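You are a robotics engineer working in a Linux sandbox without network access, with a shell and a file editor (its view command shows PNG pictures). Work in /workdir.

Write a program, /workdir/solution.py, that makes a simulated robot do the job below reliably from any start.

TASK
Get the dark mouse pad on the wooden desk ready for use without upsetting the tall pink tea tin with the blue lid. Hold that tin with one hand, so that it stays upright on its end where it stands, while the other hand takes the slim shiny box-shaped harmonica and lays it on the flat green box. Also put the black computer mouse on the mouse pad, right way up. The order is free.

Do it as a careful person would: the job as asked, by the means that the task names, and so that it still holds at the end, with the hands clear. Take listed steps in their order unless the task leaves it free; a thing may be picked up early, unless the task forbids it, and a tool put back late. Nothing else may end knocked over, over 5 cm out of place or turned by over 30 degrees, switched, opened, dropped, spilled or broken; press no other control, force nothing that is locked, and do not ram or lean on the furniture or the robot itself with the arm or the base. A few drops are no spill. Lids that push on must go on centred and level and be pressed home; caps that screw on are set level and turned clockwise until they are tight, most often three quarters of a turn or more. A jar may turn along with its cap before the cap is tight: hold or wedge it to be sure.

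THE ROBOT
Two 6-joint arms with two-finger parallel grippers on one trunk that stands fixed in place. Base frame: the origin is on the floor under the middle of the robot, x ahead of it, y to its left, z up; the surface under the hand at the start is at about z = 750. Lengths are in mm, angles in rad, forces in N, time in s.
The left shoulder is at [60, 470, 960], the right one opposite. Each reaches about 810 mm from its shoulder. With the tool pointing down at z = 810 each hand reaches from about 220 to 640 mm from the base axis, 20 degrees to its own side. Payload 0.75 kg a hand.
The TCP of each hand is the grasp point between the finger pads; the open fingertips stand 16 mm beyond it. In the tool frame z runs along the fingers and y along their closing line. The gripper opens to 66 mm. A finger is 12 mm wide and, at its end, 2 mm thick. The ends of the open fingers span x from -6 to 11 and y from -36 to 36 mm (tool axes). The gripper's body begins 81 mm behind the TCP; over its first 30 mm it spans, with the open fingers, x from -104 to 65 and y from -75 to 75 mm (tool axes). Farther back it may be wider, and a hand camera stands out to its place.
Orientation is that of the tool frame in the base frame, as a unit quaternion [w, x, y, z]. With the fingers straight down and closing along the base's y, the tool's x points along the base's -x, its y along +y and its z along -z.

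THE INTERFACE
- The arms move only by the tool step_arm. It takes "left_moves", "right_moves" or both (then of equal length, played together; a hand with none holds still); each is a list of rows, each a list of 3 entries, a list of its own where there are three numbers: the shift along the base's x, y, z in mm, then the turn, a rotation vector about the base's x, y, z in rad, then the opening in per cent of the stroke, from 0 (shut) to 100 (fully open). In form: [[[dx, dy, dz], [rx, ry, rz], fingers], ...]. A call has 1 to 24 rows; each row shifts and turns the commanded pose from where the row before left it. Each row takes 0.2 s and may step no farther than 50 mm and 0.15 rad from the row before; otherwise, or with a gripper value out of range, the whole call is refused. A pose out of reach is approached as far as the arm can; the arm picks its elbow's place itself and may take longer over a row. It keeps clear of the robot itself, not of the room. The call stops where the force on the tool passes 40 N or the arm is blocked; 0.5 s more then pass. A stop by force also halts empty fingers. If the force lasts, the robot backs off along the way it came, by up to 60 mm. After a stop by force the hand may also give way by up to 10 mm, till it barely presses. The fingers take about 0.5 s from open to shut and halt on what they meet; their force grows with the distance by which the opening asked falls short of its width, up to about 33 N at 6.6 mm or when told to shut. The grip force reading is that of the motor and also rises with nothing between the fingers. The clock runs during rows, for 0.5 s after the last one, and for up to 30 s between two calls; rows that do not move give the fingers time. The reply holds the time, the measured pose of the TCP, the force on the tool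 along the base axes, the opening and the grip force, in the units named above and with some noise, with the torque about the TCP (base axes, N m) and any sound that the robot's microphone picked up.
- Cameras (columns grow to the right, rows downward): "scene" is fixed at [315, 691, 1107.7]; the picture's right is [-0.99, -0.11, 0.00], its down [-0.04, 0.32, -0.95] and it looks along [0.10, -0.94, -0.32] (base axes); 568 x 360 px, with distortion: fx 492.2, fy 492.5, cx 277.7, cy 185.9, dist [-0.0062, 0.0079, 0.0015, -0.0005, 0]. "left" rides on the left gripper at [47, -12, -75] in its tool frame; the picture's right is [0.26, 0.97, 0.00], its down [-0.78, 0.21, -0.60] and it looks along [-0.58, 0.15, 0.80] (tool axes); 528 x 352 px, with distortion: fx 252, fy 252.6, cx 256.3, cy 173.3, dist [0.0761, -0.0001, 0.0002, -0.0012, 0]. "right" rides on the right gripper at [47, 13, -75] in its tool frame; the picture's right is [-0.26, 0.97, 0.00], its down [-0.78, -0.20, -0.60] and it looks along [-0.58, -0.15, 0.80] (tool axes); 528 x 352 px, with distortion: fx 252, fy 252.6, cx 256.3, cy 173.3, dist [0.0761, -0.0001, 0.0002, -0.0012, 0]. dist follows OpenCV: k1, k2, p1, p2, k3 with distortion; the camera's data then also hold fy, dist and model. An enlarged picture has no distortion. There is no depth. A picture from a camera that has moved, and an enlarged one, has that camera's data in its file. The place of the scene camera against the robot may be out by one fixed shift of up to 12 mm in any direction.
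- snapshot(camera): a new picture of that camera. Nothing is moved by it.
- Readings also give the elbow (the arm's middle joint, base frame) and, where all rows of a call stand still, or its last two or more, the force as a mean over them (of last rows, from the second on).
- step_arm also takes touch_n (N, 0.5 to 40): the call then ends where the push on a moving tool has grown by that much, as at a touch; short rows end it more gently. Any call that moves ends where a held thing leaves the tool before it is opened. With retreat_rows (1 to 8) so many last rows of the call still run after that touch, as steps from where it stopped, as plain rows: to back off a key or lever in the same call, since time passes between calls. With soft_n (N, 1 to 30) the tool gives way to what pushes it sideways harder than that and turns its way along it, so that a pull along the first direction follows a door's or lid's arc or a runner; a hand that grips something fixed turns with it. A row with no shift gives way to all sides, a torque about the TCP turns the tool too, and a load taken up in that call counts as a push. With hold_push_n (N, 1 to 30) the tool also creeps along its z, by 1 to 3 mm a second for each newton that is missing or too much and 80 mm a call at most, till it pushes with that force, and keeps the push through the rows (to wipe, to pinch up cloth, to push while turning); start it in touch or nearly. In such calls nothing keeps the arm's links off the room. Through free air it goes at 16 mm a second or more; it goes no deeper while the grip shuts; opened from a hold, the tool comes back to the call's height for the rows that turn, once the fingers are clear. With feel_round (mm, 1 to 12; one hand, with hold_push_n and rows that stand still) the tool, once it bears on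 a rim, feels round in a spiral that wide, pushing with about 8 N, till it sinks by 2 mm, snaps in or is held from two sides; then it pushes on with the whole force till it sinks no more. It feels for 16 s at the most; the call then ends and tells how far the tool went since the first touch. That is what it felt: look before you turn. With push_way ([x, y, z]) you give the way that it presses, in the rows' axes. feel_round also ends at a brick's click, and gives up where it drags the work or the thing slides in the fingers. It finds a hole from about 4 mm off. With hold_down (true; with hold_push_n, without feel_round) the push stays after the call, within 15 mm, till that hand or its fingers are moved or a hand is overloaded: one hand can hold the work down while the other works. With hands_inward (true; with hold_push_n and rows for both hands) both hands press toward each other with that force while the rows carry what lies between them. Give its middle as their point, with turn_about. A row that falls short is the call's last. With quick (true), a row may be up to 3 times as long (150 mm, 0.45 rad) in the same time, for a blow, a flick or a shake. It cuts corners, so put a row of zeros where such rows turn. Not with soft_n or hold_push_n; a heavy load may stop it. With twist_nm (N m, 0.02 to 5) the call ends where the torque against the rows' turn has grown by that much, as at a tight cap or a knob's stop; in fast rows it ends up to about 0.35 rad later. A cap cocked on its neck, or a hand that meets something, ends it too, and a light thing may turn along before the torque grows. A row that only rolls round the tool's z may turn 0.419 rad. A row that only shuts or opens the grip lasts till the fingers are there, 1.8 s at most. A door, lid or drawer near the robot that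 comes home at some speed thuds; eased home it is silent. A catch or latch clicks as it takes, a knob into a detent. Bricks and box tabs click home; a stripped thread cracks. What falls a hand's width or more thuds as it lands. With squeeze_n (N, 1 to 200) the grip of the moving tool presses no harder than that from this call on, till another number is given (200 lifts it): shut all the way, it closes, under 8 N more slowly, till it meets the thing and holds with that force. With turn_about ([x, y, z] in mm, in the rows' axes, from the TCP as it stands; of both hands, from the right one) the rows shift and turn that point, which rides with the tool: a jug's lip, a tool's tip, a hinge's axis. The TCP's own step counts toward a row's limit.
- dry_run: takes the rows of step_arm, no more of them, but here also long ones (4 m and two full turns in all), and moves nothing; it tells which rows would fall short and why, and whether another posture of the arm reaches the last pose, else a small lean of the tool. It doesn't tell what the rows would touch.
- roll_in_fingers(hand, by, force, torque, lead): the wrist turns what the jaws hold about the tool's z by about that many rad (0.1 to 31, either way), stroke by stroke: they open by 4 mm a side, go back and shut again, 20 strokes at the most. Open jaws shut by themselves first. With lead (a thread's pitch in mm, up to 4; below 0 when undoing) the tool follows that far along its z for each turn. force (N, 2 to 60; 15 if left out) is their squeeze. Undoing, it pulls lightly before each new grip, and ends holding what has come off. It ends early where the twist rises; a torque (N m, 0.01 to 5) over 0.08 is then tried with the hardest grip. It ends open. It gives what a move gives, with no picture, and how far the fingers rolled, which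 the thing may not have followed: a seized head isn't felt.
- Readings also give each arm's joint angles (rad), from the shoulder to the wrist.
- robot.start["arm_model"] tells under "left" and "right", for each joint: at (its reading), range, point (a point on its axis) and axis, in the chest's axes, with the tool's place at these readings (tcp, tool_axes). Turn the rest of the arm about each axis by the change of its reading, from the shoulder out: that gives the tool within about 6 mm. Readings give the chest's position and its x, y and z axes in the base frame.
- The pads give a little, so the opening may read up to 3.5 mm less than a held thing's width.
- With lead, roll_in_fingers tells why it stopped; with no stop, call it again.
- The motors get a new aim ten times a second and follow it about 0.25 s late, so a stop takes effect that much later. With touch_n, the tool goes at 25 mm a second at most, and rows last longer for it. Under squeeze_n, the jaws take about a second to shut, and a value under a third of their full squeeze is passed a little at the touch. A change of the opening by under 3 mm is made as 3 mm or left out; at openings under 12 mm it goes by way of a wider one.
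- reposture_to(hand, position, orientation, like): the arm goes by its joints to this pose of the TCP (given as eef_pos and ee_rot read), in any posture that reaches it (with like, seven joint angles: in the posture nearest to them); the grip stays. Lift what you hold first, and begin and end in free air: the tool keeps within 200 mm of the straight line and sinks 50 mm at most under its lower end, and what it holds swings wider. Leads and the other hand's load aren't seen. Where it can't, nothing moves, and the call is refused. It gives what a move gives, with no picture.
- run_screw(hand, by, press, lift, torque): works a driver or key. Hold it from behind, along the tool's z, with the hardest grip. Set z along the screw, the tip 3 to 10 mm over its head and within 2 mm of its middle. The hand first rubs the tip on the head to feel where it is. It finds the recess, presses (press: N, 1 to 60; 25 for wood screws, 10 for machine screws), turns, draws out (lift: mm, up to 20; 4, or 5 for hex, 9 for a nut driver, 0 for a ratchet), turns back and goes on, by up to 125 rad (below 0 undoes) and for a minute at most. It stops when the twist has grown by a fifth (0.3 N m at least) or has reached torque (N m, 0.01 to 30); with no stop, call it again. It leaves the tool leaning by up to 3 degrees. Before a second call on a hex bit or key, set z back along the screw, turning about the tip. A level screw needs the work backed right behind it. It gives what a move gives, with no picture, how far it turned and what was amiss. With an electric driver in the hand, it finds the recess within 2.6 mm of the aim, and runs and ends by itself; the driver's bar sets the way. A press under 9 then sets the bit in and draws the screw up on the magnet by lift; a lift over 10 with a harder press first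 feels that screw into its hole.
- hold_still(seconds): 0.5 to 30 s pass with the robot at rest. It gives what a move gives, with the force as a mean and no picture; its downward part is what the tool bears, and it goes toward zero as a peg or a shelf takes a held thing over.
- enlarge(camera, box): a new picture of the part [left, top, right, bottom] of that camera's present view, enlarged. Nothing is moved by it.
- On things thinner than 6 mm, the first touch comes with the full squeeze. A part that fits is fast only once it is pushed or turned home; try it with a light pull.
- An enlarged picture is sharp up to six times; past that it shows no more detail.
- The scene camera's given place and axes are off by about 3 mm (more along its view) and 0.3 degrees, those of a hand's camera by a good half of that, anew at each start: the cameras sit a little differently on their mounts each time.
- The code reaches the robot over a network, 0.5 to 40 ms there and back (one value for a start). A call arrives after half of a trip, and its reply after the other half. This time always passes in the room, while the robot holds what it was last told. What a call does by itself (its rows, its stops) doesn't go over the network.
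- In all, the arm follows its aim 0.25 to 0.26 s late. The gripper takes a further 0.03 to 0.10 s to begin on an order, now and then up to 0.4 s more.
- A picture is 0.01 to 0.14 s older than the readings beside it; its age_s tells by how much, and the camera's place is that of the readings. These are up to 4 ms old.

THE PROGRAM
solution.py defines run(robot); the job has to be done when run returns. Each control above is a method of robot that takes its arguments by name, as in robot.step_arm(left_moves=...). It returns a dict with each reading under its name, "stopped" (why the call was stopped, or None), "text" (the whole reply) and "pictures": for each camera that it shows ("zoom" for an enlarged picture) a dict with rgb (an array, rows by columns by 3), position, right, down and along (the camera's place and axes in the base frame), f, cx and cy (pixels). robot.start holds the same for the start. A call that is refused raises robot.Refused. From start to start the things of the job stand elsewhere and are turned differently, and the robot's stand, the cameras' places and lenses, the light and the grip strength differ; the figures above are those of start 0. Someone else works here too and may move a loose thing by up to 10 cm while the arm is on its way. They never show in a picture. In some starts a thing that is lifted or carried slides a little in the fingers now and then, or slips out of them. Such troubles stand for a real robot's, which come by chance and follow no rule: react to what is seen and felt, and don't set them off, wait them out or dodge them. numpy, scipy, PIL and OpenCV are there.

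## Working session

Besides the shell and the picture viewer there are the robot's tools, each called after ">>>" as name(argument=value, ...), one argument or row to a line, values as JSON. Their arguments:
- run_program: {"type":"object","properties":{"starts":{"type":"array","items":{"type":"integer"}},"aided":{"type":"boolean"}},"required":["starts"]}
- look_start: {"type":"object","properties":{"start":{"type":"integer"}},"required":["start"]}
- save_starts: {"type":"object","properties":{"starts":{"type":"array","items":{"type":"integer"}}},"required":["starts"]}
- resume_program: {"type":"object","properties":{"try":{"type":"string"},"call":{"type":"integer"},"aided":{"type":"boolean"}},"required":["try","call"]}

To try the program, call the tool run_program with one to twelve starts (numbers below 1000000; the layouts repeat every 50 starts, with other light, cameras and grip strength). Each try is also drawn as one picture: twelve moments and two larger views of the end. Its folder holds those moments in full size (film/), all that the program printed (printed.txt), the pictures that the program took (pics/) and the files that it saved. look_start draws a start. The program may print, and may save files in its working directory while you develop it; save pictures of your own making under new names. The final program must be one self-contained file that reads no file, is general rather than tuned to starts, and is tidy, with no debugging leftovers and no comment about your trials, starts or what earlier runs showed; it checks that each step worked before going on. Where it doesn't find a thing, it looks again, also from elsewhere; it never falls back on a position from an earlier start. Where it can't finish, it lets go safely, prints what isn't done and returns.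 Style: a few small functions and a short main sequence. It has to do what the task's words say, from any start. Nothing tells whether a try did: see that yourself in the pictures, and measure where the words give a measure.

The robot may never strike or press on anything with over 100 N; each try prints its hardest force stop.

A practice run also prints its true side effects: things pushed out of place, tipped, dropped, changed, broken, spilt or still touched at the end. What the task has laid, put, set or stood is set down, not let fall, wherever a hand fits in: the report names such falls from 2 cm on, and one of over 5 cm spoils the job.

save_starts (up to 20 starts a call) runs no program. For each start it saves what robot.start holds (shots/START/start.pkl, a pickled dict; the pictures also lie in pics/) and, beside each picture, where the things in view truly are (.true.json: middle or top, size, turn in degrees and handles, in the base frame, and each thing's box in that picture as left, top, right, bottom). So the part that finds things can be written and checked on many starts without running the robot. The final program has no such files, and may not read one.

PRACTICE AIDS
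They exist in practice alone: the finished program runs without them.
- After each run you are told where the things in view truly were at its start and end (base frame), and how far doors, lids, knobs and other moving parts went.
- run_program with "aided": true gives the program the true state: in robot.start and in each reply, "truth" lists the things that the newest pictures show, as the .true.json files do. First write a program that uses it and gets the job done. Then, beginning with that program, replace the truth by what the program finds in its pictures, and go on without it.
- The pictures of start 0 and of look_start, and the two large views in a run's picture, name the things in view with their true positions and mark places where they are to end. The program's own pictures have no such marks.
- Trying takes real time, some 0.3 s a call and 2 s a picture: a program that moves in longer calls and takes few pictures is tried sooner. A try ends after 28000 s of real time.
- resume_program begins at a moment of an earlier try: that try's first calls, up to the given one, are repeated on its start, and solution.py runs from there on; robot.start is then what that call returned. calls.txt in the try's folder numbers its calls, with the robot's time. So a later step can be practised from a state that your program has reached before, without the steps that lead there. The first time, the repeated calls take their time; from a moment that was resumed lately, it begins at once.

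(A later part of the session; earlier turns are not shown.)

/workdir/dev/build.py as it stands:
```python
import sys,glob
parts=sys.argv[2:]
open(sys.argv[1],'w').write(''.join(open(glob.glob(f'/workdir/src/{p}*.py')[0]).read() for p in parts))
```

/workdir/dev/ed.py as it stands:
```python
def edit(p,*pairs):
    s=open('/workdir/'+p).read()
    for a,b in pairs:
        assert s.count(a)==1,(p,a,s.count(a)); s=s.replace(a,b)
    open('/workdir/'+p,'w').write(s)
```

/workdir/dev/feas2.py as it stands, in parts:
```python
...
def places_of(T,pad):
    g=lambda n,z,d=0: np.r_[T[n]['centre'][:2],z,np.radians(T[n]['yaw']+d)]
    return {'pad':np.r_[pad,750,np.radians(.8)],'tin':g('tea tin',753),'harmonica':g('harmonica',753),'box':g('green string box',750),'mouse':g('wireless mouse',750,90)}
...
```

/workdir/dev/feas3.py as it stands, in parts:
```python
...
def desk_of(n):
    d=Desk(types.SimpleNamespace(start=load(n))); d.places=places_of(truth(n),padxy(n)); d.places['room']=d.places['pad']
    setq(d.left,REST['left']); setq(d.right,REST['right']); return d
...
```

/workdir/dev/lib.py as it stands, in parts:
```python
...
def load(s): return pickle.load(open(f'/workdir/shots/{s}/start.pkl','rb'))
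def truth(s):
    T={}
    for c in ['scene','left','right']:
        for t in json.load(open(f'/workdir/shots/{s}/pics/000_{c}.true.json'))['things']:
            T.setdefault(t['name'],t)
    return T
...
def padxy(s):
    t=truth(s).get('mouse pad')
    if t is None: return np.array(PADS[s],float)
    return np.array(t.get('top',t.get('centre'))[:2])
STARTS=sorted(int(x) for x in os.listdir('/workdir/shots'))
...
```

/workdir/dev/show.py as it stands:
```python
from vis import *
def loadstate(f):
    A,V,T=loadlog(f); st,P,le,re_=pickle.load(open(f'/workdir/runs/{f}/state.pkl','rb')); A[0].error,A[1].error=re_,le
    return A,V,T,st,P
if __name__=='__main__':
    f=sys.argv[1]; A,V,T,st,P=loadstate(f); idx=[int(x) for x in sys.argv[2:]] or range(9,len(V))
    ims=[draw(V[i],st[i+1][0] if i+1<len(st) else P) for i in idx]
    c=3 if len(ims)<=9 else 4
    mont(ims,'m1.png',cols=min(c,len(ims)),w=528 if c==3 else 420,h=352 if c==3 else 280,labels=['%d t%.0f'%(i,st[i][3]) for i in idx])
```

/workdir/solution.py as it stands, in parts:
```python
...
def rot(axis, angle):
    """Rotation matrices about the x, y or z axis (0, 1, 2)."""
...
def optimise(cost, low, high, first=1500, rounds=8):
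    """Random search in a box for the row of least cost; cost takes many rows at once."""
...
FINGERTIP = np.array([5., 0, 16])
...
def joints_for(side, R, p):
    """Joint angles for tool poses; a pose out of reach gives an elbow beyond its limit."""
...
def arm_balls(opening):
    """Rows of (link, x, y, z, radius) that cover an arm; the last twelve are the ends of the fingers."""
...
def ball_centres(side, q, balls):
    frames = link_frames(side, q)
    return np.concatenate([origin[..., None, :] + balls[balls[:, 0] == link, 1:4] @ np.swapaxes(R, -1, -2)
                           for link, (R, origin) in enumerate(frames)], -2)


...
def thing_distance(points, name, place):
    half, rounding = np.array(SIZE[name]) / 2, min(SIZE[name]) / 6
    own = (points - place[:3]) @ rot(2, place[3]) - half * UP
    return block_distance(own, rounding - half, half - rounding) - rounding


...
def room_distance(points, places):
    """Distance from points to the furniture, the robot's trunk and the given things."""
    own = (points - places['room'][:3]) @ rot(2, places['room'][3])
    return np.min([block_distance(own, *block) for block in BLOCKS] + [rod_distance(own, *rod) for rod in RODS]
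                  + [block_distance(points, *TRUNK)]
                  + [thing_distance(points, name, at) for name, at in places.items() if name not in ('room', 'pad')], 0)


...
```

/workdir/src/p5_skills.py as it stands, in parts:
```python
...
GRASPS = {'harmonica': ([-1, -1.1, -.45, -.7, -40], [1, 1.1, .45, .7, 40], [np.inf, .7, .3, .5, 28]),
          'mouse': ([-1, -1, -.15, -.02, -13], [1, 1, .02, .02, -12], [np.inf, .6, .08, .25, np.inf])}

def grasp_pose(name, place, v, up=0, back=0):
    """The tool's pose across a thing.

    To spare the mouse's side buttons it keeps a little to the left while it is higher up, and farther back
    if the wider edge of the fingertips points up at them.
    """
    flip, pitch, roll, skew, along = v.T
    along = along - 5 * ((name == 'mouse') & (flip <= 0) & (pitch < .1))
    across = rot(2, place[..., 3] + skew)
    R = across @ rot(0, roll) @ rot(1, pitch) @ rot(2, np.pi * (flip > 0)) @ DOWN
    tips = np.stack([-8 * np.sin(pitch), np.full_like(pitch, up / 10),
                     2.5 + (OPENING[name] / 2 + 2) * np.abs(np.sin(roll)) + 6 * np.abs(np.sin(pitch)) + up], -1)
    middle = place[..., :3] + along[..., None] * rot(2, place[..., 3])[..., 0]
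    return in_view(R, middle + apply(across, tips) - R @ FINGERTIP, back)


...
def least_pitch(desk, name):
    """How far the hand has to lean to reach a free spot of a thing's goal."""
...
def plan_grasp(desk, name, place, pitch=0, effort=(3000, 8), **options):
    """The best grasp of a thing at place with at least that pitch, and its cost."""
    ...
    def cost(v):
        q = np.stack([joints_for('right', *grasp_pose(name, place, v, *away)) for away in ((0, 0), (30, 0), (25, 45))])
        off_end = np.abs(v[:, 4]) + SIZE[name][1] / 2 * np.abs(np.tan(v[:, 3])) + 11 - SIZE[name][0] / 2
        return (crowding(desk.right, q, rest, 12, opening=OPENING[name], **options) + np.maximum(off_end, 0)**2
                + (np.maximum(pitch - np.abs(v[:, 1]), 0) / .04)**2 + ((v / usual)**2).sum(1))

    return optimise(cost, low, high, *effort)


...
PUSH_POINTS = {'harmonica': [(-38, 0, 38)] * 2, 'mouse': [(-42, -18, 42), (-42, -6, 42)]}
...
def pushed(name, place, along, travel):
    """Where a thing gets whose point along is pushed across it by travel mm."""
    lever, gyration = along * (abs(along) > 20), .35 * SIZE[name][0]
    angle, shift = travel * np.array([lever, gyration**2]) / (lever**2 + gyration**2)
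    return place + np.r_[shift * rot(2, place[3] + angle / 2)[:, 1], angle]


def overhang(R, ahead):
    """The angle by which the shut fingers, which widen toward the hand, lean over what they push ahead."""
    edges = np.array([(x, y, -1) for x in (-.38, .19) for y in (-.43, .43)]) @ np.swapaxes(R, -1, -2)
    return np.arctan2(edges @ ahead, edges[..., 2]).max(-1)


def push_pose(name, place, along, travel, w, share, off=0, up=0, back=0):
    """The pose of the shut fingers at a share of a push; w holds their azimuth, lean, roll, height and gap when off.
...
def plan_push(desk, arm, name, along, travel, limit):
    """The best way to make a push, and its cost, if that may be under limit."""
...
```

```bash
cd /workdir/dev; export OMP_NUM_THREADS=1 OPENBLAS_NUM_THREADS=1; cat > mm2.py <<'E'
import pickle,sys,glob,numpy as np; sys.path.insert(0,'/workdir')
from solution import *
d='../runs/'+sys.argv[1]; v=int(sys.argv[2])
S=pickle.load(open(d+'/steps.pkl','rb')); st=pickle.load(open(d+'/state.pkl','rb'))[0]
P=st[v-1][0]; print(P)
B=arm_balls(0)
for s in S:
    if s['views']==v:
        q=joints_for('right',*s['pose']); C=ball_centres('right',q,B)
        g=thing_distance(C,'harmonica',P['harmonica'])-B[:,4]; i=g.argmin()
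        lo=(C[:,2]-B[:,4])[:-28]; j=lo.argmin()
        print('%.0f'%s['t'],s['n'],'tip',s['pose'][1]+s['pose'][0]@FINGERTIP,'gap %.0f'%g[i],B[i],C[i],'low %.0f'%lo[j],B[j],s['truth'].get('harmonica'),s['r']['stopped'])
E
python mm2.py 037_start48 32; python mm2.py 037_start98 32; ls ../runs/037_start48 ../runs/037_start48/film | head -40
```

```text
{'pad': array([552.54, 138.13, 750.  ,   0.01]), 'room': array([552.54, 138.13, 750.  ,   0.01]), 'tin': array([480.39, 194.47, 753.  ,   0.93]), 'box': array([ 440.22, -116.16,  750.  ,    1.17]), 'mouse': array([ 561.09, -131.18,  750.  ,    1.49]), 'harmonica': array([ 439.49, -116.38,  761.  ,   -1.18])}
481 3 tip [ 520.99 -172.36  807.77] gap 38 [  4.  -6.  11. -20.   9.] [ 490.23 -154.04  823.78] low 829 [  4.  -8.  65. -88.  17.] ([444.0, -116.0, 772.0], 114.0, 0) None
483 7 tip [ 524.78 -175.1   798.27] gap 30 [  4. -11.  16. -40.  12.] [ 476.82 -147.23  822.16] low 815 [  4.  -8.  65. -88.  17.] ([444.0, -116.0, 772.0], 114.0, 0) None
484 5 tip [ 528.53 -170.    801.89] gap 34 [  4. -11.  16. -40.  12.] [ 479.88 -142.9   825.27] low 817 [  4.  -8.  65. -88.  17.] ([444.0, -116.0, 772.0], 114.0, 0) None
487 8 tip [ 524.43 -171.17  765.47] gap 1 [  4. -11.  16. -40.  12.] [ 476.26 -143.53  789.21] low 782 [  4.  -8.  65. -88.  17.] ([444.0, -116.0, 772.0], 114.0, 0) None
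504 78 tip [ 616.61 -146.95  765.65] gap 26 [  4.  11.  65. -88.  17.] [ 501.07 -140.11  806.65] low 781 [  4.  -8.  65. -88.  17.] ([500.0, -92.0, 772.0], 136.0, 0) None
505 2 tip [ 616.56 -147.    765.95] gap 26 [  4.  11.  65. -88.  17.] [ 501.01 -140.11  806.92] low 781 [  4.  -8.  65. -88.  17.] ([500.0, -92.0, 772.0], 136.0, 0) None
506 3 tip [ 616.75 -146.61  765.93] gap 27 [  4.  11.  65. -88.  17.] [ 501.17 -139.93  806.84] low 781 [  4.  -8.  65. -88.  17.] ([500.0, -92.0, 772.0], 136.0, 0) None
509 8 tip [ 617.86 -143.49  814.67] gap 61 [  4.  -8.  65. -88.  17.] [ 500.86 -120.88  846.46] low 829 [  4.  -8.  65. -88.  17.] ([500.0, -92.0, 772.0], 136.0, 0) None
510 3 tip [ 616.36 -145.23  814.2 ] gap 60 [  4.  -8.  65. -88.  17.] [ 499.69 -121.88  846.65] low 830 [  4.  -8.  65. -88.  17.] ([500.0, -92.0, 772.0], 136.0, 0) None
514 13 tip [ 533.23 -104.22  900.4 ] gap 137 [ 4.  2.  3. 12.  4.] [ 527.86 -102.25  901.53] low 944 [  4.  -8.  65. -88.  17.] ([500.0, -92.0, 772.0], 136.0, 0) None
{'pad': array([552.12, 139.69, 750.  ,   0.02]), 'room': array([552.12, 139.69, 750.  ,   0.02]), 'tin': array([480.08, 197.35, 753.  ,   0.95]), 'box': array([ 440.08, -114.63,  750.  ,    1.18]), 'mouse': array([ 557.2 , -127.61,  750.  ,    1.51]), 'harmonica': array([ 444.57, -114.34,  761.  ,   -1.15])}
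485 3 tip [ 523.54 -169.96  810.5 ] gap 40 [  4.  -6.  11. -20.   9.] [ 493.37 -151.24  827.17] low 833 [  4.  -8.  65. -88.  17.] ([448.0, -117.0, 772.0], 112.0, 0) None
486 6 tip [ 525.72 -170.41  807.8 ] gap 37 [  4.  -6.  11. -20.   9.] [ 494.74 -151.78  823.01] low 825 [  4.  -8.  65. -88.  17.] ([448.0, -117.0, 772.0], 112.0, 0) None
489 9 tip [ 520.42 -170.78  768.5 ] gap -0 [  4. -11.  16. -40.  12.] [ 473.25 -142.19  793.12] low 786 [  4.  -8.  65. -88.  17.] ([448.0, -117.0, 772.0], 112.0, 0) None
491 7 tip [ 523.31 -165.68  769.28] gap 2 [  4. -11.  16. -40.  12.] [ 475.52 -138.22  793.97] low 786 [  4.  -8.  65. -88.  17.] ([448.0, -117.0, 772.0], 112.0, 0) None
508 76 tip [ 614.06 -146.34  768.85] gap 24 [  4.  -8.  65. -88.  17.] [ 498.65 -118.94  802.61] low 786 [  4.  -8.  65. -88.  17.] ([500.0, -93.0, 772.0], 122.0, 0) None
509 2 tip [ 614.06 -146.34  768.85] gap 24 [  4.  -8.  65. -88.  17.] [ 498.65 -118.94  802.61] low 786 [  4.  -8.  65. -88.  17.] ([500.0, -93.0, 772.0], 122.0, 0) None
510 3 tip [ 614.34 -146.07  770.1 ] gap 25 [  4.  -8.  65. -88.  17.] [ 498.88 -118.72  803.73] low 787 [  4.  -8.  65. -88.  17.] ([500.0, -93.0, 772.0], 122.0, 0) None
512 8 tip [ 615.63 -144.14  816.56] gap 61 [  4.  -8.  65. -88.  17.] [ 499.9  -118.01  850.22] low 833 [  4.  -8.  65. -88.  17.] ([500.0, -93.0, 772.0], 122.0, 0) None
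514 3 tip [ 615.29 -144.88  817.79] gap 62 [  4.  -8.  65. -88.  17.] [ 499.68 -118.16  851.41] low 834 [  4.  -8.  65. -88.  17.] ([500.0, -93.0, 772.0], 122.0, 0) None
517 14 tip [ 527.11 -106.62  919.43] gap 149 [ 4.  2.  3. 12.  4.] [ 521.84 -104.6   920.92] low 969 [  4.  -8.  65. -88.  17.] ([500.0, -93.0, 772.0], 122.0, 0) None
../runs/037_start48:
calls.txt
film
film.png
log.pkl
notes.txt
pics
printed.txt
solution.py
state.pkl
steps.pkl

../runs/037_start48/film:
00_0s.png
01_31s.png
02_57s.png
03_104s.png
04_138s.png
05_175s.png
06_238s.png
07_321s.png
08_423s.png
09_626s.png
10_779s.png
11_916s.png
```

```bash
cd /workdir; cat src/w6_buttons.py; cat src/w2_mouse.py; cat dev/feas2.py | head -30; cat dev/gb.py; python - <<'E'
import json,glob
t=json.load(open(glob.glob('/workdir/shots/46/**/*scene*.true.json',recursive=True)[0]))
for x in (t if isinstance(t,list) else t.get('things',t)):
    if 'mouse' in x['name'] or 'button' in x['name'] or 'wheel' in x['name']: print(x)
E
```

```text
def run(robot):
    global spots
    desk = Desk(robot); desk.survey(); arm = desk.right
    move_harmonica(desk)
    rest = desk.without('mouse', 'pad'); V = np.array([(f, p, 0, 0, -12.5) for f in (-1, 1) for p in (-.65, .65)])
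    def cost(v):
        at = spots(desk, 'mouse', v); total = np.maximum(75 - room_distance(at[:, :3] + 20 * UP, rest), 0) + (v[:, :2]**4).sum(1)
        for g in V: total = total + np.minimum(crowding(arm, np.stack([joints_for('right', *grasp_pose('mouse', at, g + 0 * at[:, :1], *a)) for a in ((0, 0), (25, 45))]), rest, 20), 60)
        return total
    best, c = optimise(cost, [-1, -1, -4], [1, 1, 4]); spot = spots(desk, 'mouse', best[None])[0]; note('spot', spot, c)
    bring(desk, 'mouse')
    def T():
        m = [t for t in arm.reading['truth'] if t['name'] == 'wireless mouse']
        return np.array([*m[0]['centre'], m[0]['yaw'], m[0]['tilt']]) if m else np.zeros(5)
    def B(): return ''.join('%s=%.1f' % (t['name'].replace('mouse', '').replace('button', '').strip(), t['now']) for t in arm.reading['truth'] if abs(t.get('now', 0)) > .05 and 'mouse' in t['name']) + ('!' if arm.reading.get('heard') else '')
    def relocate():
        for _ in range(4):
            d = desk.places['mouse'] - spot
            if length(d[:2]) < 22 and abs((d[3] + np.pi) % (2 * np.pi) - np.pi) < .2: return
            v, c = plan_grasp(desk, 'mouse', desk.places['mouse'])
            if grasp(desk, 'mouse', v):
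                load = Load(desk, 'mouse', v); now = load.place(); goal = np.r_[spot, 0.]; goal[3] += np.round((now[3] - goal[3]) / (2 * np.pi)) * 2 * np.pi
                ways = [np.array([now, np.r_[now[:2], 782, now[3:]], np.r_[goal[:2], 782, goal[3] + k * 2 * np.pi, 0]]) for k in (-1, 0, 1)]
                room = [arm.clearance(load.joints(densely(w, 4)), desk.without('pad'), low=True).min() - .01 * abs(k) for w, k in zip(ways, (-1, 0, 1))]; way = ways[np.argmax(room)]
                note('relocate', room)
                if max(room) < 3: way[2] = (way[1] + way[2]) / 2
                arm.follow(load.joints(densely(way, 4)), 14); load.set_down(way[2])
            desk.locate('mouse', arm)
    for flip, pitch, roll, along in TRIALS:
        relocate(); v = np.array([flip, pitch, roll, 0, along])
        c = crowding(arm, np.stack([joints_for('right', *grasp_pose('mouse', desk.places['mouse'], v, *a)) for a in ((0, 0), (25, 45))])[:, None], desk.without('mouse'), 12)[0]
        if c > 12: note('SKIP', v, c); continue
        if grasp(desk, 'mouse', v):
            (R, p), t = arm.pose(), T(); M = rot(2, np.radians(t[3] + 90)); tip = (p + R @ FINGERTIP - np.r_[t[:2], 753]) @ M; z = R[:, 2] @ M
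            out = ['%.1f %s' % (arm.read('grip_width'), B())]; load = Load(desk, 'mouse', v); now = load.place()
            for d in ((0, 0, 29, 0, 0), (-20, -20, 29, .3, 0), (0, 0, 29, 0, 0)):
                arm.follow(load.joints(densely([load.place(), now + d], 4)), 8 if len(out) == 1 else 18); out.append('%.1f t%.0f %s' % (arm.read('grip_width'), T()[4], B()))
            note('TRY', 'pitch %5.2f xfront %2d roll %5.2f along %d' % (np.arctan2(z[0], -z[2]), np.sign((R[:, 0] @ M)[0]), roll, along), tip.round(), ' | '.join(out))
            load.set_down()
        else: note('MISS', v)
        desk.locate('mouse', arm)
TRIALS = [(f, p, r, a) for r, a in ((0, -12.5), (-.07, -12.5), (0, -7), (0, -17), (-.07, -7)) for p in (-.65, -.3, 0, .5) for f in (-1, 1)]


def run(robot):
    desk = Desk(robot); desk.survey(); arm = desk.right; name = 'mouse'
    desk.left.travel(REST['left'], desk.places); home = desk.places[name].copy()
    def T():
        m = [t for t in arm.reading['truth'] if t['name'] == 'wireless mouse']
        return np.array([*m[0]['centre'], m[0]['yaw'], m[0]['tilt']]) if m else np.zeros(5)
    def B(): return ' '.join('%s=%.1f' % (t['name'].replace('mouse', '').replace('button', '').strip(), t['now']) for t in arm.reading['truth'] if abs(t.get('now', 0)) > .05)
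    GRIP_SKEW['mouse'] = GRIP_ROLL['mouse'] = .001
    for along, up, squeeze in TRIALS:
        GRIP_RANGE['mouse'] = (along - .1, along + .1)
        v, cost = plan_grasp(desk, name, desk.places[name])
        arm.opening = STROKE
        arm.travel(joints_for('right', *grasp_pose(name, desk.places[name], v, 25, 50)), desk.places)
        if not desk.still_there(name, View(arm)):
            desk.find_again(name, arm); continue
        for h, within in ((36, 4), (22, 2), (3, 2)):
            arm.settle(*grasp_pose(name, desk.places[name], v, h), within, 14 if h > 20 else 6)
        arm.step([STILL] * 8, hold_push_n=up, push_way=[0, 0, -1]); tilt = np.degrees(arm.pose()[0][2, 1])
        off = (arm.pose()[1] - grasp_pose(name, desk.places[name], v, 0)[1]) @ rot(2, desk.places[name][3]); t0 = T()
        arm.grip(0, squeeze_n=squeeze); View(arm); w0, t1, b1 = arm.read('grip_width'), T(), B()
        load = Load(desk, name); start = load.place()
        arm.follow([joints_for('right', *load.tool(start + (0, 0, 30, 0)))], 6); w1, t2 = arm.read('grip_width'), T()
        note('TRY', along, up, squeeze, 'flip %d pitch %.2f' % (v[0] > 0, v[1]), 'off', off.round(1), '%.1f' % tilt, 'close', w0, (t1 - t0)[[0, 1, 3]], b1, 'lift %.0f' % (load.place()[2] - start[2]), w1, (t2 - t1), B())
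        if w1 > 45 and t2[2] > 771:
            arm.settle(*load.tool(np.r_[home[:2], start[2] + 20, home[3]]), 5); arm.settle(*load.tool(np.r_[home[:2], start[2] + 3, home[3]]), 3, 6)
        back_off(arm, STROKE); arm.settle(arm.pose()[0], arm.pose()[1] + 20 * UP, 8)
        d = T() - t0; desk.places[name] += (d[0], d[1], 0, np.radians(d[3])); desk.sightings[name] = []
TRIALS = [(-19, 4, 200), (-14, 4, 200), (-10, 4, 200), (-19, 4, 20), (-14, 4, 20), (-10, 4, 20), (-6, 4, 20), (-23, 4, 200), (-14, 8, 12), (-14, 2, 200), (-6, 4, 200), (-17, 8, 200)]
import sys,time; sys.path.insert(0,'/workdir/src')
from p1_geometry import *
from lib import truth,padxy,STARTS
np.set_printoptions(precision=2,suppress=True,linewidth=200)
def places_of(T,pad):
    g=lambda n,z,d=0: np.r_[T[n]['centre'][:2],z,np.radians(T[n]['yaw']+d)]
    return {'pad':np.r_[pad,750,np.radians(.8)],'tin':g('tea tin',753),'harmonica':g('harmonica',753),'box':g('green string box',750),'mouse':g('wireless mouse',750,90)}
def clear(side,q,places,w):
    B=arm_balls(w); P=ball_centres(side,q,B); d=room_distance(P,places)-B[:,4]
    fl=(P[...,:-12,2]-753-B[:-12,4]).min(-1)
    lim=np.minimum(q-JOINT_LOW,JOINT_HIGH-q).min(-1)
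    return np.minimum(d.min(-1),fl+6),lim
def grasp(name,places,roll,skew,along,w):
    at=places[name]; rest={k:v for k,v in places.items() if k!=name}
    def pose(v):
        R=rot(2,at[3]+v[:,3])@rot(0,v[:,2])@rot(1,v[:,1])@rot(2,np.pi*(v[:,0]>0))@DOWN
        tip=placed(np.c_[v[:,4],0*v[:,4],4+(w/2+2)*np.abs(np.sin(v[:,2]))+6*np.abs(np.sin(v[:,1]))],at)
        return R,tip-R@FINGERTIP
    def parts(v):
        R,p=pose(v); q=joints_for('right',R,np.stack([p,p+40*UP])) if 0 else np.stack([joints_for('right',R,p+h*UP) for h in (0,45)])
        c,l=clear('right',q,rest,w); return c.min(0),l.min(0),q[0]
    def cost(v):
        c,l,q=parts(v)
        return np.maximum(14-c,0)**2/8+np.maximum(-l+.03,0)*300+np.maximum(.8-q[:,2],0)*8+(v[:,2]/.2)**2+(v[:,3]/.25)**2+(v[:,1]/.7)**2+((v[:,4]-np.mean(along))/25)**2
    v,c=optimise(cost,[-1,-1.15,-roll,-skew,along[0]],[1,1.15,roll,skew,along[1]],3000)
    cl,l,q=parts(v[None]); return v,c,cl[0],l[0],q[0]
if __name__=='__main__':
  for s in STARTS:
    P=places_of(truth(s),padxy(s)); out='%2d'%s
    for name,a in (('harmonica',(.35,.45,(-35,35),50)),('mouse',(.4,.01,(-26,-22),66))):
"""mouse grasps: true relative pose and buttons"""
import pickle,sys,glob,re,numpy as np; sys.path.insert(0,'/workdir')
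from solution import *
for d in sorted(sum([glob.glob(f'../runs/{r}_start*') for r in sys.argv[1:]],[])):
    try: S=pickle.load(open(d+'/steps.pkl','rb'))
    except Exception: continue
    for i,s in enumerate(S):
        if s['o'].get('squeeze_n')==30 and s['side']=='right' and S[i-1]['opening']>60:
            T=s['truth'].get('wireless mouse') or S[i-1]['truth'].get('wireless mouse'); R,p=s['pose']
            after=[]
            for x in S[i:]:
                if x['opening']>0: break
                after.append(x)
            b=['%.1f'%max([v for k,v in x['truth'].items() if 'mouse' in k and 'button' in k]+[0]) + ('c' if x['r'].get('heard') else '') for x in after]
            ws=' '.join('%.0f'%x['r']['right_grip_width'] for x in after)
            if not T: print(d[8:],'unaided',b,ws); continue
            M=rot(2,np.radians(T[1]+90)); tip=(p+R@FINGERTIP-np.r_[T[0][:2],750])@M; z=R[:,2]@M; y=R[:,1]@M; y*=np.sign(y[1])
            print(d[8:],'tip',tip.round(),'pitch %5.2f roll %5.2f skew %5.2f xfront %2d'%(np.arctan2(z[0],-z[2]),np.arcsin(y[2]),-y[0],np.sign((R[:,0]@M)[0])),'x19 %3.0f'%(tip[0]-(19-tip[2])*z[0]/-z[2]),' '.join(b),'|',ws)
{'name': 'wireless mouse', 'centre': [608.0, -111.0, 769.0], 'size': [63.0, 117.0, 38.0], 'yaw': 3.0, 'tilt': 0, 'foot_top_z': [750.0, 788.0], 'box': [421, 226, 491, 259]}
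{'name': 'mouse pad', 'top': [555.0, 141.0, 753.0], 'size': [288.0, 230.0], 'yaw': -90.0}
```

```bash
cd /workdir/dev; export OMP_NUM_THREADS=1 OPENBLAS_NUM_THREADS=1; python - <<'E'
import sys; sys.path.insert(0,'/workdir')
from feas3 import *
for n in STARTS:
    P=places_of(truth(n),padxy(n)); m=P['mouse'].copy(); m[3]=(m[3]+np.pi)%(2*np.pi)-np.pi
    print(n,'mouse',m[[0,1,3]],'box',P['box'][[0,1]],'pad',P['pad'][:2],'case y %.0f'%(P['pad'][1]-343))
E
```

```text
0 mouse [ 537.   -191.      0.79] box [ 400. -200.] pad [555.  41.] case y -302
1 mouse [ 480.  -158.    -1.8] box [ 349. -170.] pad [505.  91.] case y -252
3 mouse [ 438.   -147.     -1.62] box [ 311. -147.] pad [505.  91.] case y -252
4 mouse [499.   -92.     2.74] box [324. -90.] pad [505. 141.] case y -202
5 mouse [ 477.   -148.     -2.34] box [ 326. -186.] pad [505.  91.] case y -252
6 mouse [ 575.   -150.     -3.05] box [ 373. -170.] pad [555.  91.] case y -252
7 mouse [ 514.   -162.      0.42] box [ 358. -186.] pad [505.  91.] case y -252
10 mouse [ 487.   -150.      1.82] box [ 363. -161.] pad [505.  91.] case y -252
11 mouse [ 556.   -145.      1.64] box [ 317. -184.] pad [505.  91.] case y -252
12 mouse [ 565.   -145.      0.61] box [ 373. -165.] pad [555.  91.] case y -252
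13 mouse [ 602.   -149.     -1.62] box [ 397. -157.] pad [555.  91.] case y -252
14 mouse [ 475.   -144.     -1.52] box [ 350. -150.] pad [505.  91.] case y -252
15 mouse [ 563.   -118.      2.64] box [ 426. -111.] pad [555. 141.] case y -202
16 mouse [ 532.   -219.      2.18] box [ 331. -198.] pad [505.  41.] case y -302
17 mouse [ 536.   -143.      1.87] box [ 323. -151.] pad [505.  91.] case y -252
18 mouse [516.   -44.     1.01] box [350. -50.] pad [505. 191.] case y -152
19 mouse [ 479.   -148.     -1.43] box [ 322. -185.] pad [505.  91.] case y -252
20 mouse [ 622.   -150.     -1.62] box [ 391. -159.] pad [555.  91.] case y -252
21 mouse [ 500.   -124.     -2.91] box [ 344. -175.] pad [505.  91.] case y -252
22 mouse [ 529.   -176.      0.03] box [ 381. -159.] pad [555.  91.] case y -252
23 mouse [ 532.   -165.     -3.07] box [ 354. -180.] pad [505.  91.] case y -252
26 mouse [ 481.  -176.     0.4] box [ 330. -172.] pad [505.  91.] case y -252
27 mouse [ 517.   -125.      0.23] box [ 338. -143.] pad [505.  91.] case y -252
28 mouse [ 512.   -166.      0.66] box [ 365. -177.] pad [505.  91.] case y -252
29 mouse [ 534.   -177.      0.02] box [ 359. -161.] pad [505.  91.] case y -252
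30 mouse [ 538.   -169.     -2.97] box [ 368. -149.] pad [505.  91.] case y -252
31 mouse [ 595.   -229.     -1.43] box [ 418. -224.] pad [555.  41.] case y -302
32 mouse [ 507.   -181.      2.48] box [ 334. -180.] pad [505.  91.] case y -252
33 mouse [ 555.   -131.      2.86] box [ 393. -108.] pad [555. 141.] case y -202
34 mouse [ 565.   -114.     -1.71] box [ 391. -112.] pad [505. 141.] case y -202
35 mouse [ 471.   -172.     -2.74] box [ 320. -180.] pad [505.  91.] case y -252
36 mouse [ 493.   -140.      2.84] box [ 335. -110.] pad [505. 141.] case y -202
37 mouse [ 579.   -170.      3.07] box [ 429. -172.] pad [555.  91.] case y -252
38 mouse [ 531.   -141.     -2.53] box [ 380. -184.] pad [555.  91.] case y -252
39 mouse [ 528.   -183.      0.51] box [ 375. -150.] pad [505.  91.] case y -252
40 mouse [515.   -97.    -0.86] box [ 360. -122.] pad [505. 141.] case y -202
41 mouse [ 551.   -216.      1.45] box [ 385. -189.] pad [555.  41.] case y -302
42 mouse [ 574.   -220.     -2.97] box [ 376. -205.] pad [555.  41.] case y -302
43 mouse [ 498.   -196.      1.66] box [ 378. -202.] pad [555.  41.] case y -302
44 mouse [ 471.   -178.      0.58] box [ 325. -180.] pad [505.  91.] case y -252
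45 mouse [ 565.   -134.     -0.28] box [ 416. -108.] pad [555. 141.] case y -202
46 mouse [ 608.   -111.      1.62] box [ 402. -116.] pad [555. 141.] case y -202
47 mouse [ 514.   -163.     -1.54] box [ 353. -158.] pad [505.  91.] case y -252
48 mouse [ 596.   -124.      1.75] box [ 444. -114.] pad [555. 141.] case y -202
49 mouse [ 497.   -174.     -2.86] box [ 337. -179.] pad [505.  91.] case y -252
```

```bash
cd /workdir; cp -r src old/src_037; python - <<'E'
import sys; sys.path.insert(0,'dev')
from ed import edit
edit('src/p5_skills.py',
("""          'mouse': ([-1, -1, -.15, -.02, -13], [1, 1, .02, .02, -12], [np.inf, .6, .08, .25, np.inf])}""",
 """          'mouse': ([-1, -1, -.15, -.02, -40], [1, 1, .02, .02, 40], [np.inf, .6, .08, .25, np.inf])}"""),
("""    along = along - 5 * ((name == 'mouse') & (flip <= 0) & (pitch < .1))
""","""    if name == 'mouse':
        along = np.where(along > 0, 38, -12.5 - 5 * ((flip <= 0) & (pitch < .1)))
"""),
("""((v / usual)**2).sum(1))

    return optimise(cost, low""","""((v / usual)**2).sum(1)
                + 3 * (name == 'mouse') * (v[:, 4] > 0))

    return optimise(cost, low"""))
E
cat dev/ed.py; python dev/build.py solution.py p1 p2 p3 p4 p5 x0; cd dev; export OMP_NUM_THREADS=1 OPENBLAS_NUM_THREADS=1; nproc; time python feas3.py 46 48 11 20 34 13 18 35 42 49
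```

```text
def edit(p,*pairs):
    s=open('/workdir/'+p).read()
    for a,b in pairs:
        assert s.count(a)==1,(p,a,s.count(a)); s=s.replace(a,b)
    open('/workdir/'+p,'w').write(s)
1
46 mou 980 (26: -6 90 lean 0.91 h 29 gap 3 over 0.76) 193 (2: -42 -90 lean 0.60 h 9 gap 11 over -0.18) 2
48 mou 905 (16: -6 38 lean 0.87 h 29 gap 6 over 0.66) 422 (5: -42 -70 lean 0.83 h 16 gap 12 over -0.22) 6
11 mou 218 (11: -6 90 lean 0.84 h 29 gap 5 over 0.69) 1
20 mou 1091 (8: -42 -90 lean 0.79 h 20 gap 4 over 0.58) 1
34 mou 1206 (30: -42 -70 lean 0.94 h 21 gap 6 over 0.67) 4
13 mou 807 (5: -42 -70 lean 0.70 h 20 gap 6 over 0.57) 1
18 mou 440 (10: -42 70 lean 0.89 h 21 gap 7 over 0.62) 5
35 mou 110 (3: -18 -38 lean 0.61 h 26 gap 9 over 0.43) 1
42 mou 48 (3: -18 -38 lean 0.58 h 23 gap 10 over 0.46) 1
49 mou 111 (2: -42 54 lean 0.65 h 8 gap 10 over -0.30) 4
real	2m52.363s
user	5m5.101s
sys	0m32.774s
```

```bash
cd /workdir/dev; export OMP_NUM_THREADS=1 OPENBLAS_NUM_THREADS=1; cat > po.py <<'E'
import sys; sys.path.insert(0,'/workdir')
from feas3 import *
for n in map(int,sys.argv[1:]):
    d=desk_of(n); d.places['harmonica']=d.places['box']+(0,0,11,.785); name='mouse'
    pitch=least_pitch(d,name); print(n,d.places[name],'pitch',pitch)
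    for variant in ('with harmonica','without'):
        if variant=='without': del d.places['harmonica']
        print(variant)
        for point,travel in product(range(3),(-54,54,-90,90)):
            along=PUSH_POINTS[name][travel>0][point]
            w,c=plan_push(d,d.right,name,along,travel,99)
            after=pushed(name,d.places[name],along,travel); v,g=plan_grasp(d,name,after,pitch,(1000,6))
            print('  ',along,travel,'%.0f'%c,w,'->',after[[0,1,3]],'%.0f'%g,v)
E
python po.py 46 48
```

```text
46 [ 608.   -111.    750.      1.62] pitch 0.8297763761661985
with harmonica
   -42 -54 inf None -> [ 632.42 -101.19    2.28] 8470 [ 0.17  0.29 -0.15  0.02 30.78]
   -42 54 75 [-0.36  0.99 -3.86 21.    3.12] -> [ 582.69 -103.8     0.96] 375 [ 0.61 -0.56 -0.15 -0.02 39.48]
   -42 -90 inf None -> [644.16 -86.18   2.72] 243 [ 0.7   0.82 -0.15  0.02  5.02]
   -42 90 63 [-0.36  1.07 -0.33 20.11  3.  ] -> [569.44 -90.09   0.52] 68 [  0.86  -0.68  -0.15  -0.02 -35.16]
   -18 -54 inf None -> [ 661.93 -108.17    1.62] 4352 [ -0.34  -0.87  -0.15  -0.02 -15.57]
   -6 54 29 [-0.24  0.86 -0.13 29.    4.86] -> [ 554.07 -113.83    1.62] 518 [ -0.02   0.14  -0.15  -0.02 -29.2 ]
   -18 -90 inf None -> [ 697.88 -106.29    1.62] 10566 [ -0.12  -0.86  -0.15  -0.02 -22.7 ]
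   -6 90 29 [-0.23  0.91 -0.11 28.75  4.82] -> [ 518.12 -115.71    1.62] 174 [ -0.97   0.33  -0.15   0.02 -12.51]
   42 -54 inf None -> [ 633.31 -118.2     0.96] 801 [ 0.62 -0.55 -0.15 -0.01 38.22]
   42 54 91 [ 0.09  0.9   0.11 16.59  9.84] -> [ 583.58 -120.81    2.28] 187 [  0.96   0.48  -0.15   0.02 -32.  ]
   42 -90 inf None -> [ 646.56 -131.91    0.52] 523 [ 0.94 -0.73 -0.15 -0.02 -9.78]
   42 90 82 [ 0.08  0.85  0.06 17.   10.38] -> [ 571.84 -135.82    2.72] 2 [  0.46   0.83   0.02  -0.02 -29.1 ]
without
   -42 -54 inf None -> [ 632.42 -101.19    2.28] 8470 [ 0.64  0.29 -0.15  0.02 33.92]
   -42 54 75 [-0.39  0.88 -0.25 20.95 12.  ] -> [ 582.69 -103.8     0.96] 394 [ 0.38 -0.56 -0.15  0.   31.04]
   -42 -90 inf None -> [644.16 -86.18   2.72] 243 [-0.48  0.77 -0.15  0.02 36.45]
   -42 90 73 [-0.38  0.9   2.68 21.    7.5 ] -> [569.44 -90.09   0.52] 69 [  0.87  -0.68  -0.15  -0.02 -40.  ]
   -18 -54 inf None -> [ 661.93 -108.17    1.62] 4352 [ -0.79  -0.87  -0.15  -0.02 -13.64]
   -6 54 26 [-0.24  0.9  -0.08 29.    3.08] -> [ 554.07 -113.83    1.62] 541 [ 0.54 -0.35 -0.15 -0.02 23.93]
   -18 -90 inf None -> [ 697.88 -106.29    1.62] 10566 [-0.68 -0.86 -0.15 -0.02 -9.66]
   -6 90 32 [-0.24  0.88 -0.13 28.55  5.37] -> [ 518.12 -115.71    1.62] 174 [ -1.     0.33  -0.15   0.02 -17.09]
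   42 -54 inf None -> [ 633.31 -118.2     0.96] 809 [ 0.15 -0.56 -0.15 -0.01  1.97]
   42 54 90 [ 0.08  0.83  0.07 16.81  8.79] -> [ 583.58 -120.81    2.28] 185 [  0.77   0.48  -0.15   0.02 -15.53]
   42 -90 inf None -> [ 646.56 -131.91    0.52] 523 [  0.5   -0.73  -0.15  -0.02 -36.03]
   42 90 83 [ 0.09  0.84  0.11 16.9  10.34] -> [ 571.84 -135.82    2.72] 2 [  0.9    0.84   0.02  -0.02 -17.46]
48 [ 596.   -124.    750.      1.75] pitch 0.8332776227509592
with harmonica
   -42 -54 inf None -> [ 619.04 -111.29    2.4 ] 3577 [ 0.5   0.52 -0.15  0.02  5.53]
   -42 54 54 [-0.48  0.93 -0.14 20.59  3.2 ] -> [ 570.   -119.94    1.09] 458 [ 0.3  -0.42 -0.15 -0.01 21.24]
   -42 -90 inf None -> [628.86 -94.95   2.84] 8 [ 1.    0.8  -0.03 -0.02 15.49]
   -42 90 80 [-0.49  0.82 -0.19 19.36  3.99] -> [ 555.18 -107.95    0.65] 138 [ 1.   -0.72 -0.15 -0.02 19.08]
   -18 -54 inf None -> [ 649.18 -114.62    1.75] 5032 [ -0.23  -0.73  -0.15  -0.02 -21.05]
   -6 54 inf None -> [ 542.82 -133.38    1.75] 225 [ -0.18   0.37  -0.15   0.02 -31.87]
   -18 -90 inf None -> [ 684.63 -108.37    1.75] 11792 [ -0.72  -0.72  -0.15  -0.02 -14.47]
   -6 90 inf None -> [ 507.37 -139.63    1.75] 84 [ -0.36   0.62  -0.15   0.02 -27.86]
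   42 -54 inf None -> [ 622.   -128.06    1.09] 879 [ 0.46 -0.61 -0.15 -0.02 25.38]
   42 54 54 [-0.04  0.75  0.16 16.77  9.35] -> [ 572.96 -136.71    2.4 ] 7 [ -0.03   0.77  -0.09  -0.01 -23.55]
   42 -90 inf None -> [ 636.82 -140.05    0.65] 668 [ 0.91 -0.69 -0.15 -0.02  6.02]
   42 90 50 [-0.06  0.79  0.1  17.    9.91] -> [ 563.14 -153.05    2.84] 22 [-0.89  0.78  0.02 -0.02 19.31]
without
   -42 -54 inf None -> [ 619.04 -111.29    2.4 ] 3577 [ 0.96  0.52 -0.15  0.02 37.84]
   -42 54 63 [-0.47  0.88 -0.13 21.   11.41] -> [ 570.   -119.94    1.09] 455 [ 0.99 -0.42 -0.15 -0.02 39.58]
   -42 -90 inf None -> [628.86 -94.95   2.84] 5 [ 0.48  0.83 -0.01  0.02 20.76]
   -42 90 60 [-0.5   0.89 -0.23 21.    3.3 ] -> [ 555.18 -107.95    0.65] 139 [ 0.32 -0.72 -0.15 -0.02 40.  ]
   -18 -54 inf None -> [ 649.18 -114.62    1.75] 5032 [-0.45 -0.73 -0.15 -0.02 -7.3 ]
   -6 54 inf None -> [ 542.82 -133.38    1.75] 229 [ -0.6    0.37  -0.15   0.01 -40.  ]
   -18 -90 inf None -> [ 684.63 -108.37    1.75] 11792 [ -0.54  -0.72  -0.15  -0.02 -29.85]
   -6 90 inf None -> [ 507.37 -139.63    1.75] 84 [-0.73  0.62 -0.15  0.02 -1.74]
   42 -54 inf None -> [ 622.   -128.06    1.09] 879 [ 0.41 -0.61 -0.15 -0.02 34.39]
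   42 54 56 [-0.04  0.79  0.11 16.11  9.2 ] -> [ 572.96 -136.71    2.4 ] 3 [  0.73   0.82  -0.07   0.02 -26.06]
   42 -90 inf None -> [ 636.82 -140.05    0.65] 670 [ 1.   -0.69 -0.15 -0.02 20.83]
   42 90 53 [-0.06  0.76  0.08 16.95  8.84] -> [ 563.14 -153.05    2.84] 16 [ 0.49  0.93  0.02 -0.02 26.44]
```

```bash
cd /workdir; cp old/src_037/p5_skills.py src/p5_skills.py; python dev/build.py solution.py p1 p2 p3 p4 p5 x0; cd dev; export OMP_NUM_THREADS=1 OPENBLAS_NUM_THREADS=1; cat > pc.py <<'E'
import sys; sys.path.insert(0,'/workdir')
from feas3 import *
def parts(d,name,along,travel,w):
    arm=d.right; place=d.places[name]; body=arm_balls(0)[:-20]; w=w[None]
    way=[pushed(name,place,along,s*travel) for s in (0,.3,.6,1)]; ahead=np.sign(travel)*rot(2,way[2][3])[:,1]
    poses=[push_pose(name,place,along,travel,w,*st) for st in ((0,1,45),(0,1),(.6,),(1,))]
    q,(R,p)=np.stack([joints_for('right',*x) for x in poses]),poses[0]
    fb=[(thing_distance(c,name,at)-body[:,4]).min() for c,at in zip(ball_centres('right',q[1:],body),(place,*way[2:]))]
    B=arm_balls(0); C=ball_centres('right',q,B)[:,0]
    room=(room_distance(C,{'room':d.places['room']})-B[:,4]); th=np.min([thing_distance(C,k,d.places[k]) for k in ('box','harmonica') if k in d.places],0)-B[:,4]
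    return 'room',room.min(1).round(),B[room.min(0).argmin(),0],'things',th.min(1).round(),'q3 %.2f'%q[...,2].min(),'body',np.round(fb),'oh',[round(float(overhang(R,np.sign(travel)*rot(2,at[3])[:,1])[0]),2) for at in (way[0],way[2],way[3])]
for n in map(int,sys.argv[1:]):
    d=desk_of(n); d.places['harmonica']=d.places['box']+(0,0,11,.785); name='mouse'; print(n)
    for along,travel in ((-42,90),(-42,54),(-42,38),(-30,54),(-18,54),(-6,54),(42,54),(42,70),(50,70)):
        w,c=plan_push(d,d.right,name,along,travel,99)
        if w is not None: print('  ',along,travel,'%.0f'%c,w,*parts(d,name,along,travel,w))
E
python pc.py 46 48
```

```text
46
   -42 90 62 [-0.38  1.   -0.21 21.    6.33] room [-7. -5.  6. 30.] 1.0 things [89. 68. 18. -5.] q3 0.78 body [ 7. 18. 20.] oh [1.16, 1.28, 1.27]
   -42 54 76 [-0.33  1.06  1.34 21.    3.57] room [-4. -3. 11. 18.] 1.0 things [69. 53. 22.  1.] q3 0.85 body [ 5. 13. 12.] oh [1.47, 1.49, 1.49]
   -42 38 60 [-0.34  1.1  -0.25 20.93  3.6 ] room [-5. -4. -5. -2.] 4.0 things [82. 59. 44. 30.] q3 0.88 body [ 3.  6. 13.] oh [1.28, 1.31, 1.33]
   -30 54 44 [-0.3   1.09 -0.28 26.    3.1 ] room [-1. -0.  4. 12.] 1.0 things [83. 61. 40. 20.] q3 0.87 body [ 9. 11.  5.] oh [1.29, 1.29, 1.3]
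   -18 54 36 [-0.3   0.91 -0.08 29.    6.03] room [-3. -2.  5. 11.] 1.0 things [97. 68. 43. 29.] q3 0.72 body [18.  9.  5.] oh [1.1, 1.1, 1.1]
   -6 54 26 [-0.24  0.89 -0.13 28.87  3.97] room [-0.  1.  8. 17.] 1.0 things [95. 65. 43. 30.] q3 0.74 body [22. 12.  8.] oh [1.08, 1.08, 1.08]
   42 54 93 [ 0.08  0.87  0.16 16.93  8.63] room [-2. -1. 17. 24.] 1.0 things [92. 64. 29. 17.] q3 0.75 body [17. 28. 30.] oh [1.1, 1.08, 1.07]
   42 70 88 [ 0.1   0.88  0.17 16.71  9.67] room [-4. -2. 21. 26.] 1.0 things [93. 65. 24.  4.] q3 0.75 body [16. 28. 33.] oh [1.1, 1.08, 1.06]
   50 70 97 [ 0.15  0.79  0.06 16.94  8.81] room [-5. -6. 14. 19.] 1.0 things [97. 67. 32. 12.] q3 0.68 body [22. 33. 38.] oh [0.99, 1.06, 1.04]
48
   -42 90 63 [-0.48  0.9  -0.14 21.    5.38] room [-6. -4. -3. 17.] 1.0 things [59. 33. -1. -6.] q3 0.74 body [ 8. 20. 21.] oh [1.0, 1.22, 1.23]
   -42 54 65 [-0.47  0.87 -0.14 19.61  8.56] room [-10.  -9. -10.  -6.] 4.0 things [65. 39. 12.  2.] q3 0.71 body [ 6. 13. 22.] oh [0.98, 1.13, 1.18]
   -42 38 54 [-0.5   0.85 -0.19 21.    5.66] room [-8. -9. -9. -8.] 4.0 things [65. 37. 17.  8.] q3 0.68 body [ 9. 14. 17.] oh [0.96, 1.05, 1.11]
   -30 54 60 [-0.38  0.92  1.96 26.    3.58] room [-3. -1.  3. 16.] 1.0 things [58. 30. 16. 11.] q3 0.77 body [16. 12.  9.] oh [1.42, 1.44, 1.44]
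   42 54 53 [-0.06  0.78  0.05 16.24  9.49] room [ 7.  8. 23. 29.] 1.0 things [61. 26.  7.  7.] q3 0.72 body [23. 32. 39.] oh [0.97, 0.99, 0.95]
   42 70 52 [-0.03  0.74  0.25 16.84  9.44] room [ 4.  3. 24. 18.] 1.0 things [66. 32. 11. 10.] q3 0.70 body [24. 37. 46.] oh [0.98, 0.88, 0.83]
   50 70 53 [ 0.    0.75  0.3  17.    8.84] room [ 7.  7. 28. 25.] 1.0 things [65. 31. 10.  9.] q3 0.70 body [25. 39. 49.] oh [1.01, 0.89, 0.85]
```

```bash
cd /workdir; cat dev/rs.py | head -40; cat dev/build.py; grep -n "snapshot" runs/037_start48/calls.txt | sed -n '14,19p'; grep -n "snapshot" runs/037_start46/calls.txt | sed -n '14,22p'; grep -v pad runs/037_start46/notes.txt | sed -n '15,50p' | cut -c1-150
```

```text
"""re-search candidates in logged pairs of views"""
from show import *
import re,multiprocessing as mp
N={'harmonica':'harmonica','mouse':'wireless mouse','tin':'tea tin','box':'green string box'}
def one(f):
    ev=[(int(a),b) for a,b in re.findall(r'\[(\d+)\] search (\w+)',open(f'/workdir/runs/{f}/notes.txt').read()) if int(a)>11 and b in N]
    if not ev: return []
    A,V,T,st,P=loadstate(f); out=[]
    for i,name in ev:
        d=Desk.__new__(Desk); d.places=st[i-1][0]; views=V[i-2:i]; rest=d.without(name)
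        tr=[t for t in st[i-1][2] or [] if t['name']==N[name]]; tr=np.array(tr[0].get('centre'))[:2] if tr else np.zeros(2)
        L=[]
        for at in candidates(name,PAD_TOP,views,d.places['room'][:2]+(-45,-85),(190,250)):
            at[2]=d.height_under(name,at[:2]); best=None
            for h in (0,np.pi) if name=='mouse' else (0,):
                p,q=fit(name,at+(0,0,0,h),views,rest,10)
                if d.plausible(name,p,views) and (best is None or q>best[1]): best=(p,q)
            if best and best[1]>.38:
                p,q=best; L.append('%s(%.0f,%.0f) q%.2f s%.1f d%.0f'%('*' if length(p[:2]-tr)<16 else '',*(p-d.places['pad'])[:2],q,sum(l.share for l in outlines(name,p,views,rest)),length(p[:2]-d.places[name][:2]) if name in d.places else -1))
        out.append(f'{f} {i} {name[:3]} '+' | '.join(L))
    return out
if __name__=='__main__':
    fs=[f.split('/')[-2] for f in sorted(glob.glob('/workdir/runs/0[23]*/state.pkl')) if int(f.split('/')[-2][:3])>=int(sys.argv[1])]
    with mp.Pool(2) as pool:
        for o in pool.imap(one,fs):
            for l in o: print(l,flush=True)
import sys,glob
parts=sys.argv[2:]
open(sys.argv[1],'w').write(''.join(open(glob.glob(f'/workdir/src/{p}*.py')[0]).read() for p in parts))
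75:75 194.4 s snapshot
77:77 195.8 s snapshot
84:84 213.6 s snapshot
89:89 242.4 s snapshot
91:91 246.1 s snapshot
107:107 283.0 s snapshot
73:73 203.1 s snapshot
75:75 204.5 s snapshot
82:82 225.5 s snapshot
86:86 254.1 s snapshot
88:88 258.5 s snapshot
101:101 297.1 s snapshot
104:104 304.4 s snapshot
106:106 310.0 s snapshot
109:109 345.2 s snapshot
[13] closed 27.5 26.7 -2.41
[13] carry [   0.2    -0.08    3.3  -140.19    7.62    0.     -0.12   -0.  ] 2.66
[13] set [ 0.96  0.58  0.94 -6.29  0.01] [-1.7 -2.  10.3] 27.5
[14] close box [ 0.18  1.15  0.   -0.  ] [0.18 1.15] 0.87 0.87
[15] close harmonica [ 1.01 -1.13  0.    0.01] [ 1.01 -1.13] 0.76 1.00
[15] tin after [571.95 187.14 869.5 ] [-0.3  0.2 10.1] 52.4 6.6
[16] close tin [ 8.62  3.38  0.   -0.11] [5.44 0.11] 0.76 0.77
[16] grasp mouse 0.73 [  0.36  -0.24  -0.15  -0.02 -12.7 ] 1138.58
[16] shove (-6, 90, array([-0.24,  0.93, -0.15, 29.  ,  3.06])) 59.81
[17] close mouse [0. 0. 0. 0.] [0. 0.] 0 0.00
[18] close mouse [ 0.27 -2.55  0.   -0.01] [-0.17 -2.31] 0.69 1.00
[19] close mouse [-6.28 -4.86  0.   -0.18] [-6.18 -4.96] 0.19 1.00
[21] search mouse [ 547.16 -117.54  750.      1.45] [0.72, 0.57, 0.44, 0.45, 0.49, 0.45]
[21] grasp mouse 0.74 [ -0.56   0.15  -0.15   0.01 -12.73] 374.33
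[21] shove (-42, -90, array([-0.43,  0.76,  2.08, 17.17, 10.92])) 7.81
[22] close mouse [ 2.    0.31  0.   -0.01] [ 1.41 -0.01] 0.70 0.81
[23] close mouse [ 1.33 18.    0.   -0.05] [ 0.62 17.81] 0.73 1.00
[25] search mouse [589.54 -81.55 750.     2.51] [0.7, 0.56, 0.37, 0.36]
[25] grasp mouse 0.71 [ -0.54   0.63  -0.15   0.02 -12.  ] 1699.68
[25] shove (-42, -38, array([-0.19,  0.87, -4.  , 17.77, 10.59])) 4.91
[26] close mouse [ 2.82  0.56  0.   -0.02] [2.53 0.03] 0.55 1.00
[27] close mouse [2.12 6.16 0.   0.06] [1.58 5.87] 0.52 1.00
[27] grasp mouse 0.75 [ -0.32   0.8   -0.08   0.02 -12.48] 2.85
[28] close mouse [1.95 1.55 0.   0.01] [1.89 1.49] 0.50 1.00
[28] down [ 0.65  1.27 -1.37] [4.3 4.4 6.2]
[28] closed 59.8 27.1 -2.68
[28] carry [-0.58 -0.54  0.91  3.22 -3.94  2.29 -0.02  0.08] 5.02
[28] set [ 0.96 -0.36  1.11 -6.29  0.  ] [6.8 6.2 6.3] 59.8
[30] close mouse [ 2.07  1.83  0.   -0.  ] [1.95 1.72] 0.51 1.00
[31] close box [-0.63 -0.03  0.   -0.  ] [-0.63 -0.03] 0.88 0.98
[32] close harmonica [-0.47 -0.36  0.   -0.01] [-0.47 -0.35] 0.83 1.00
```

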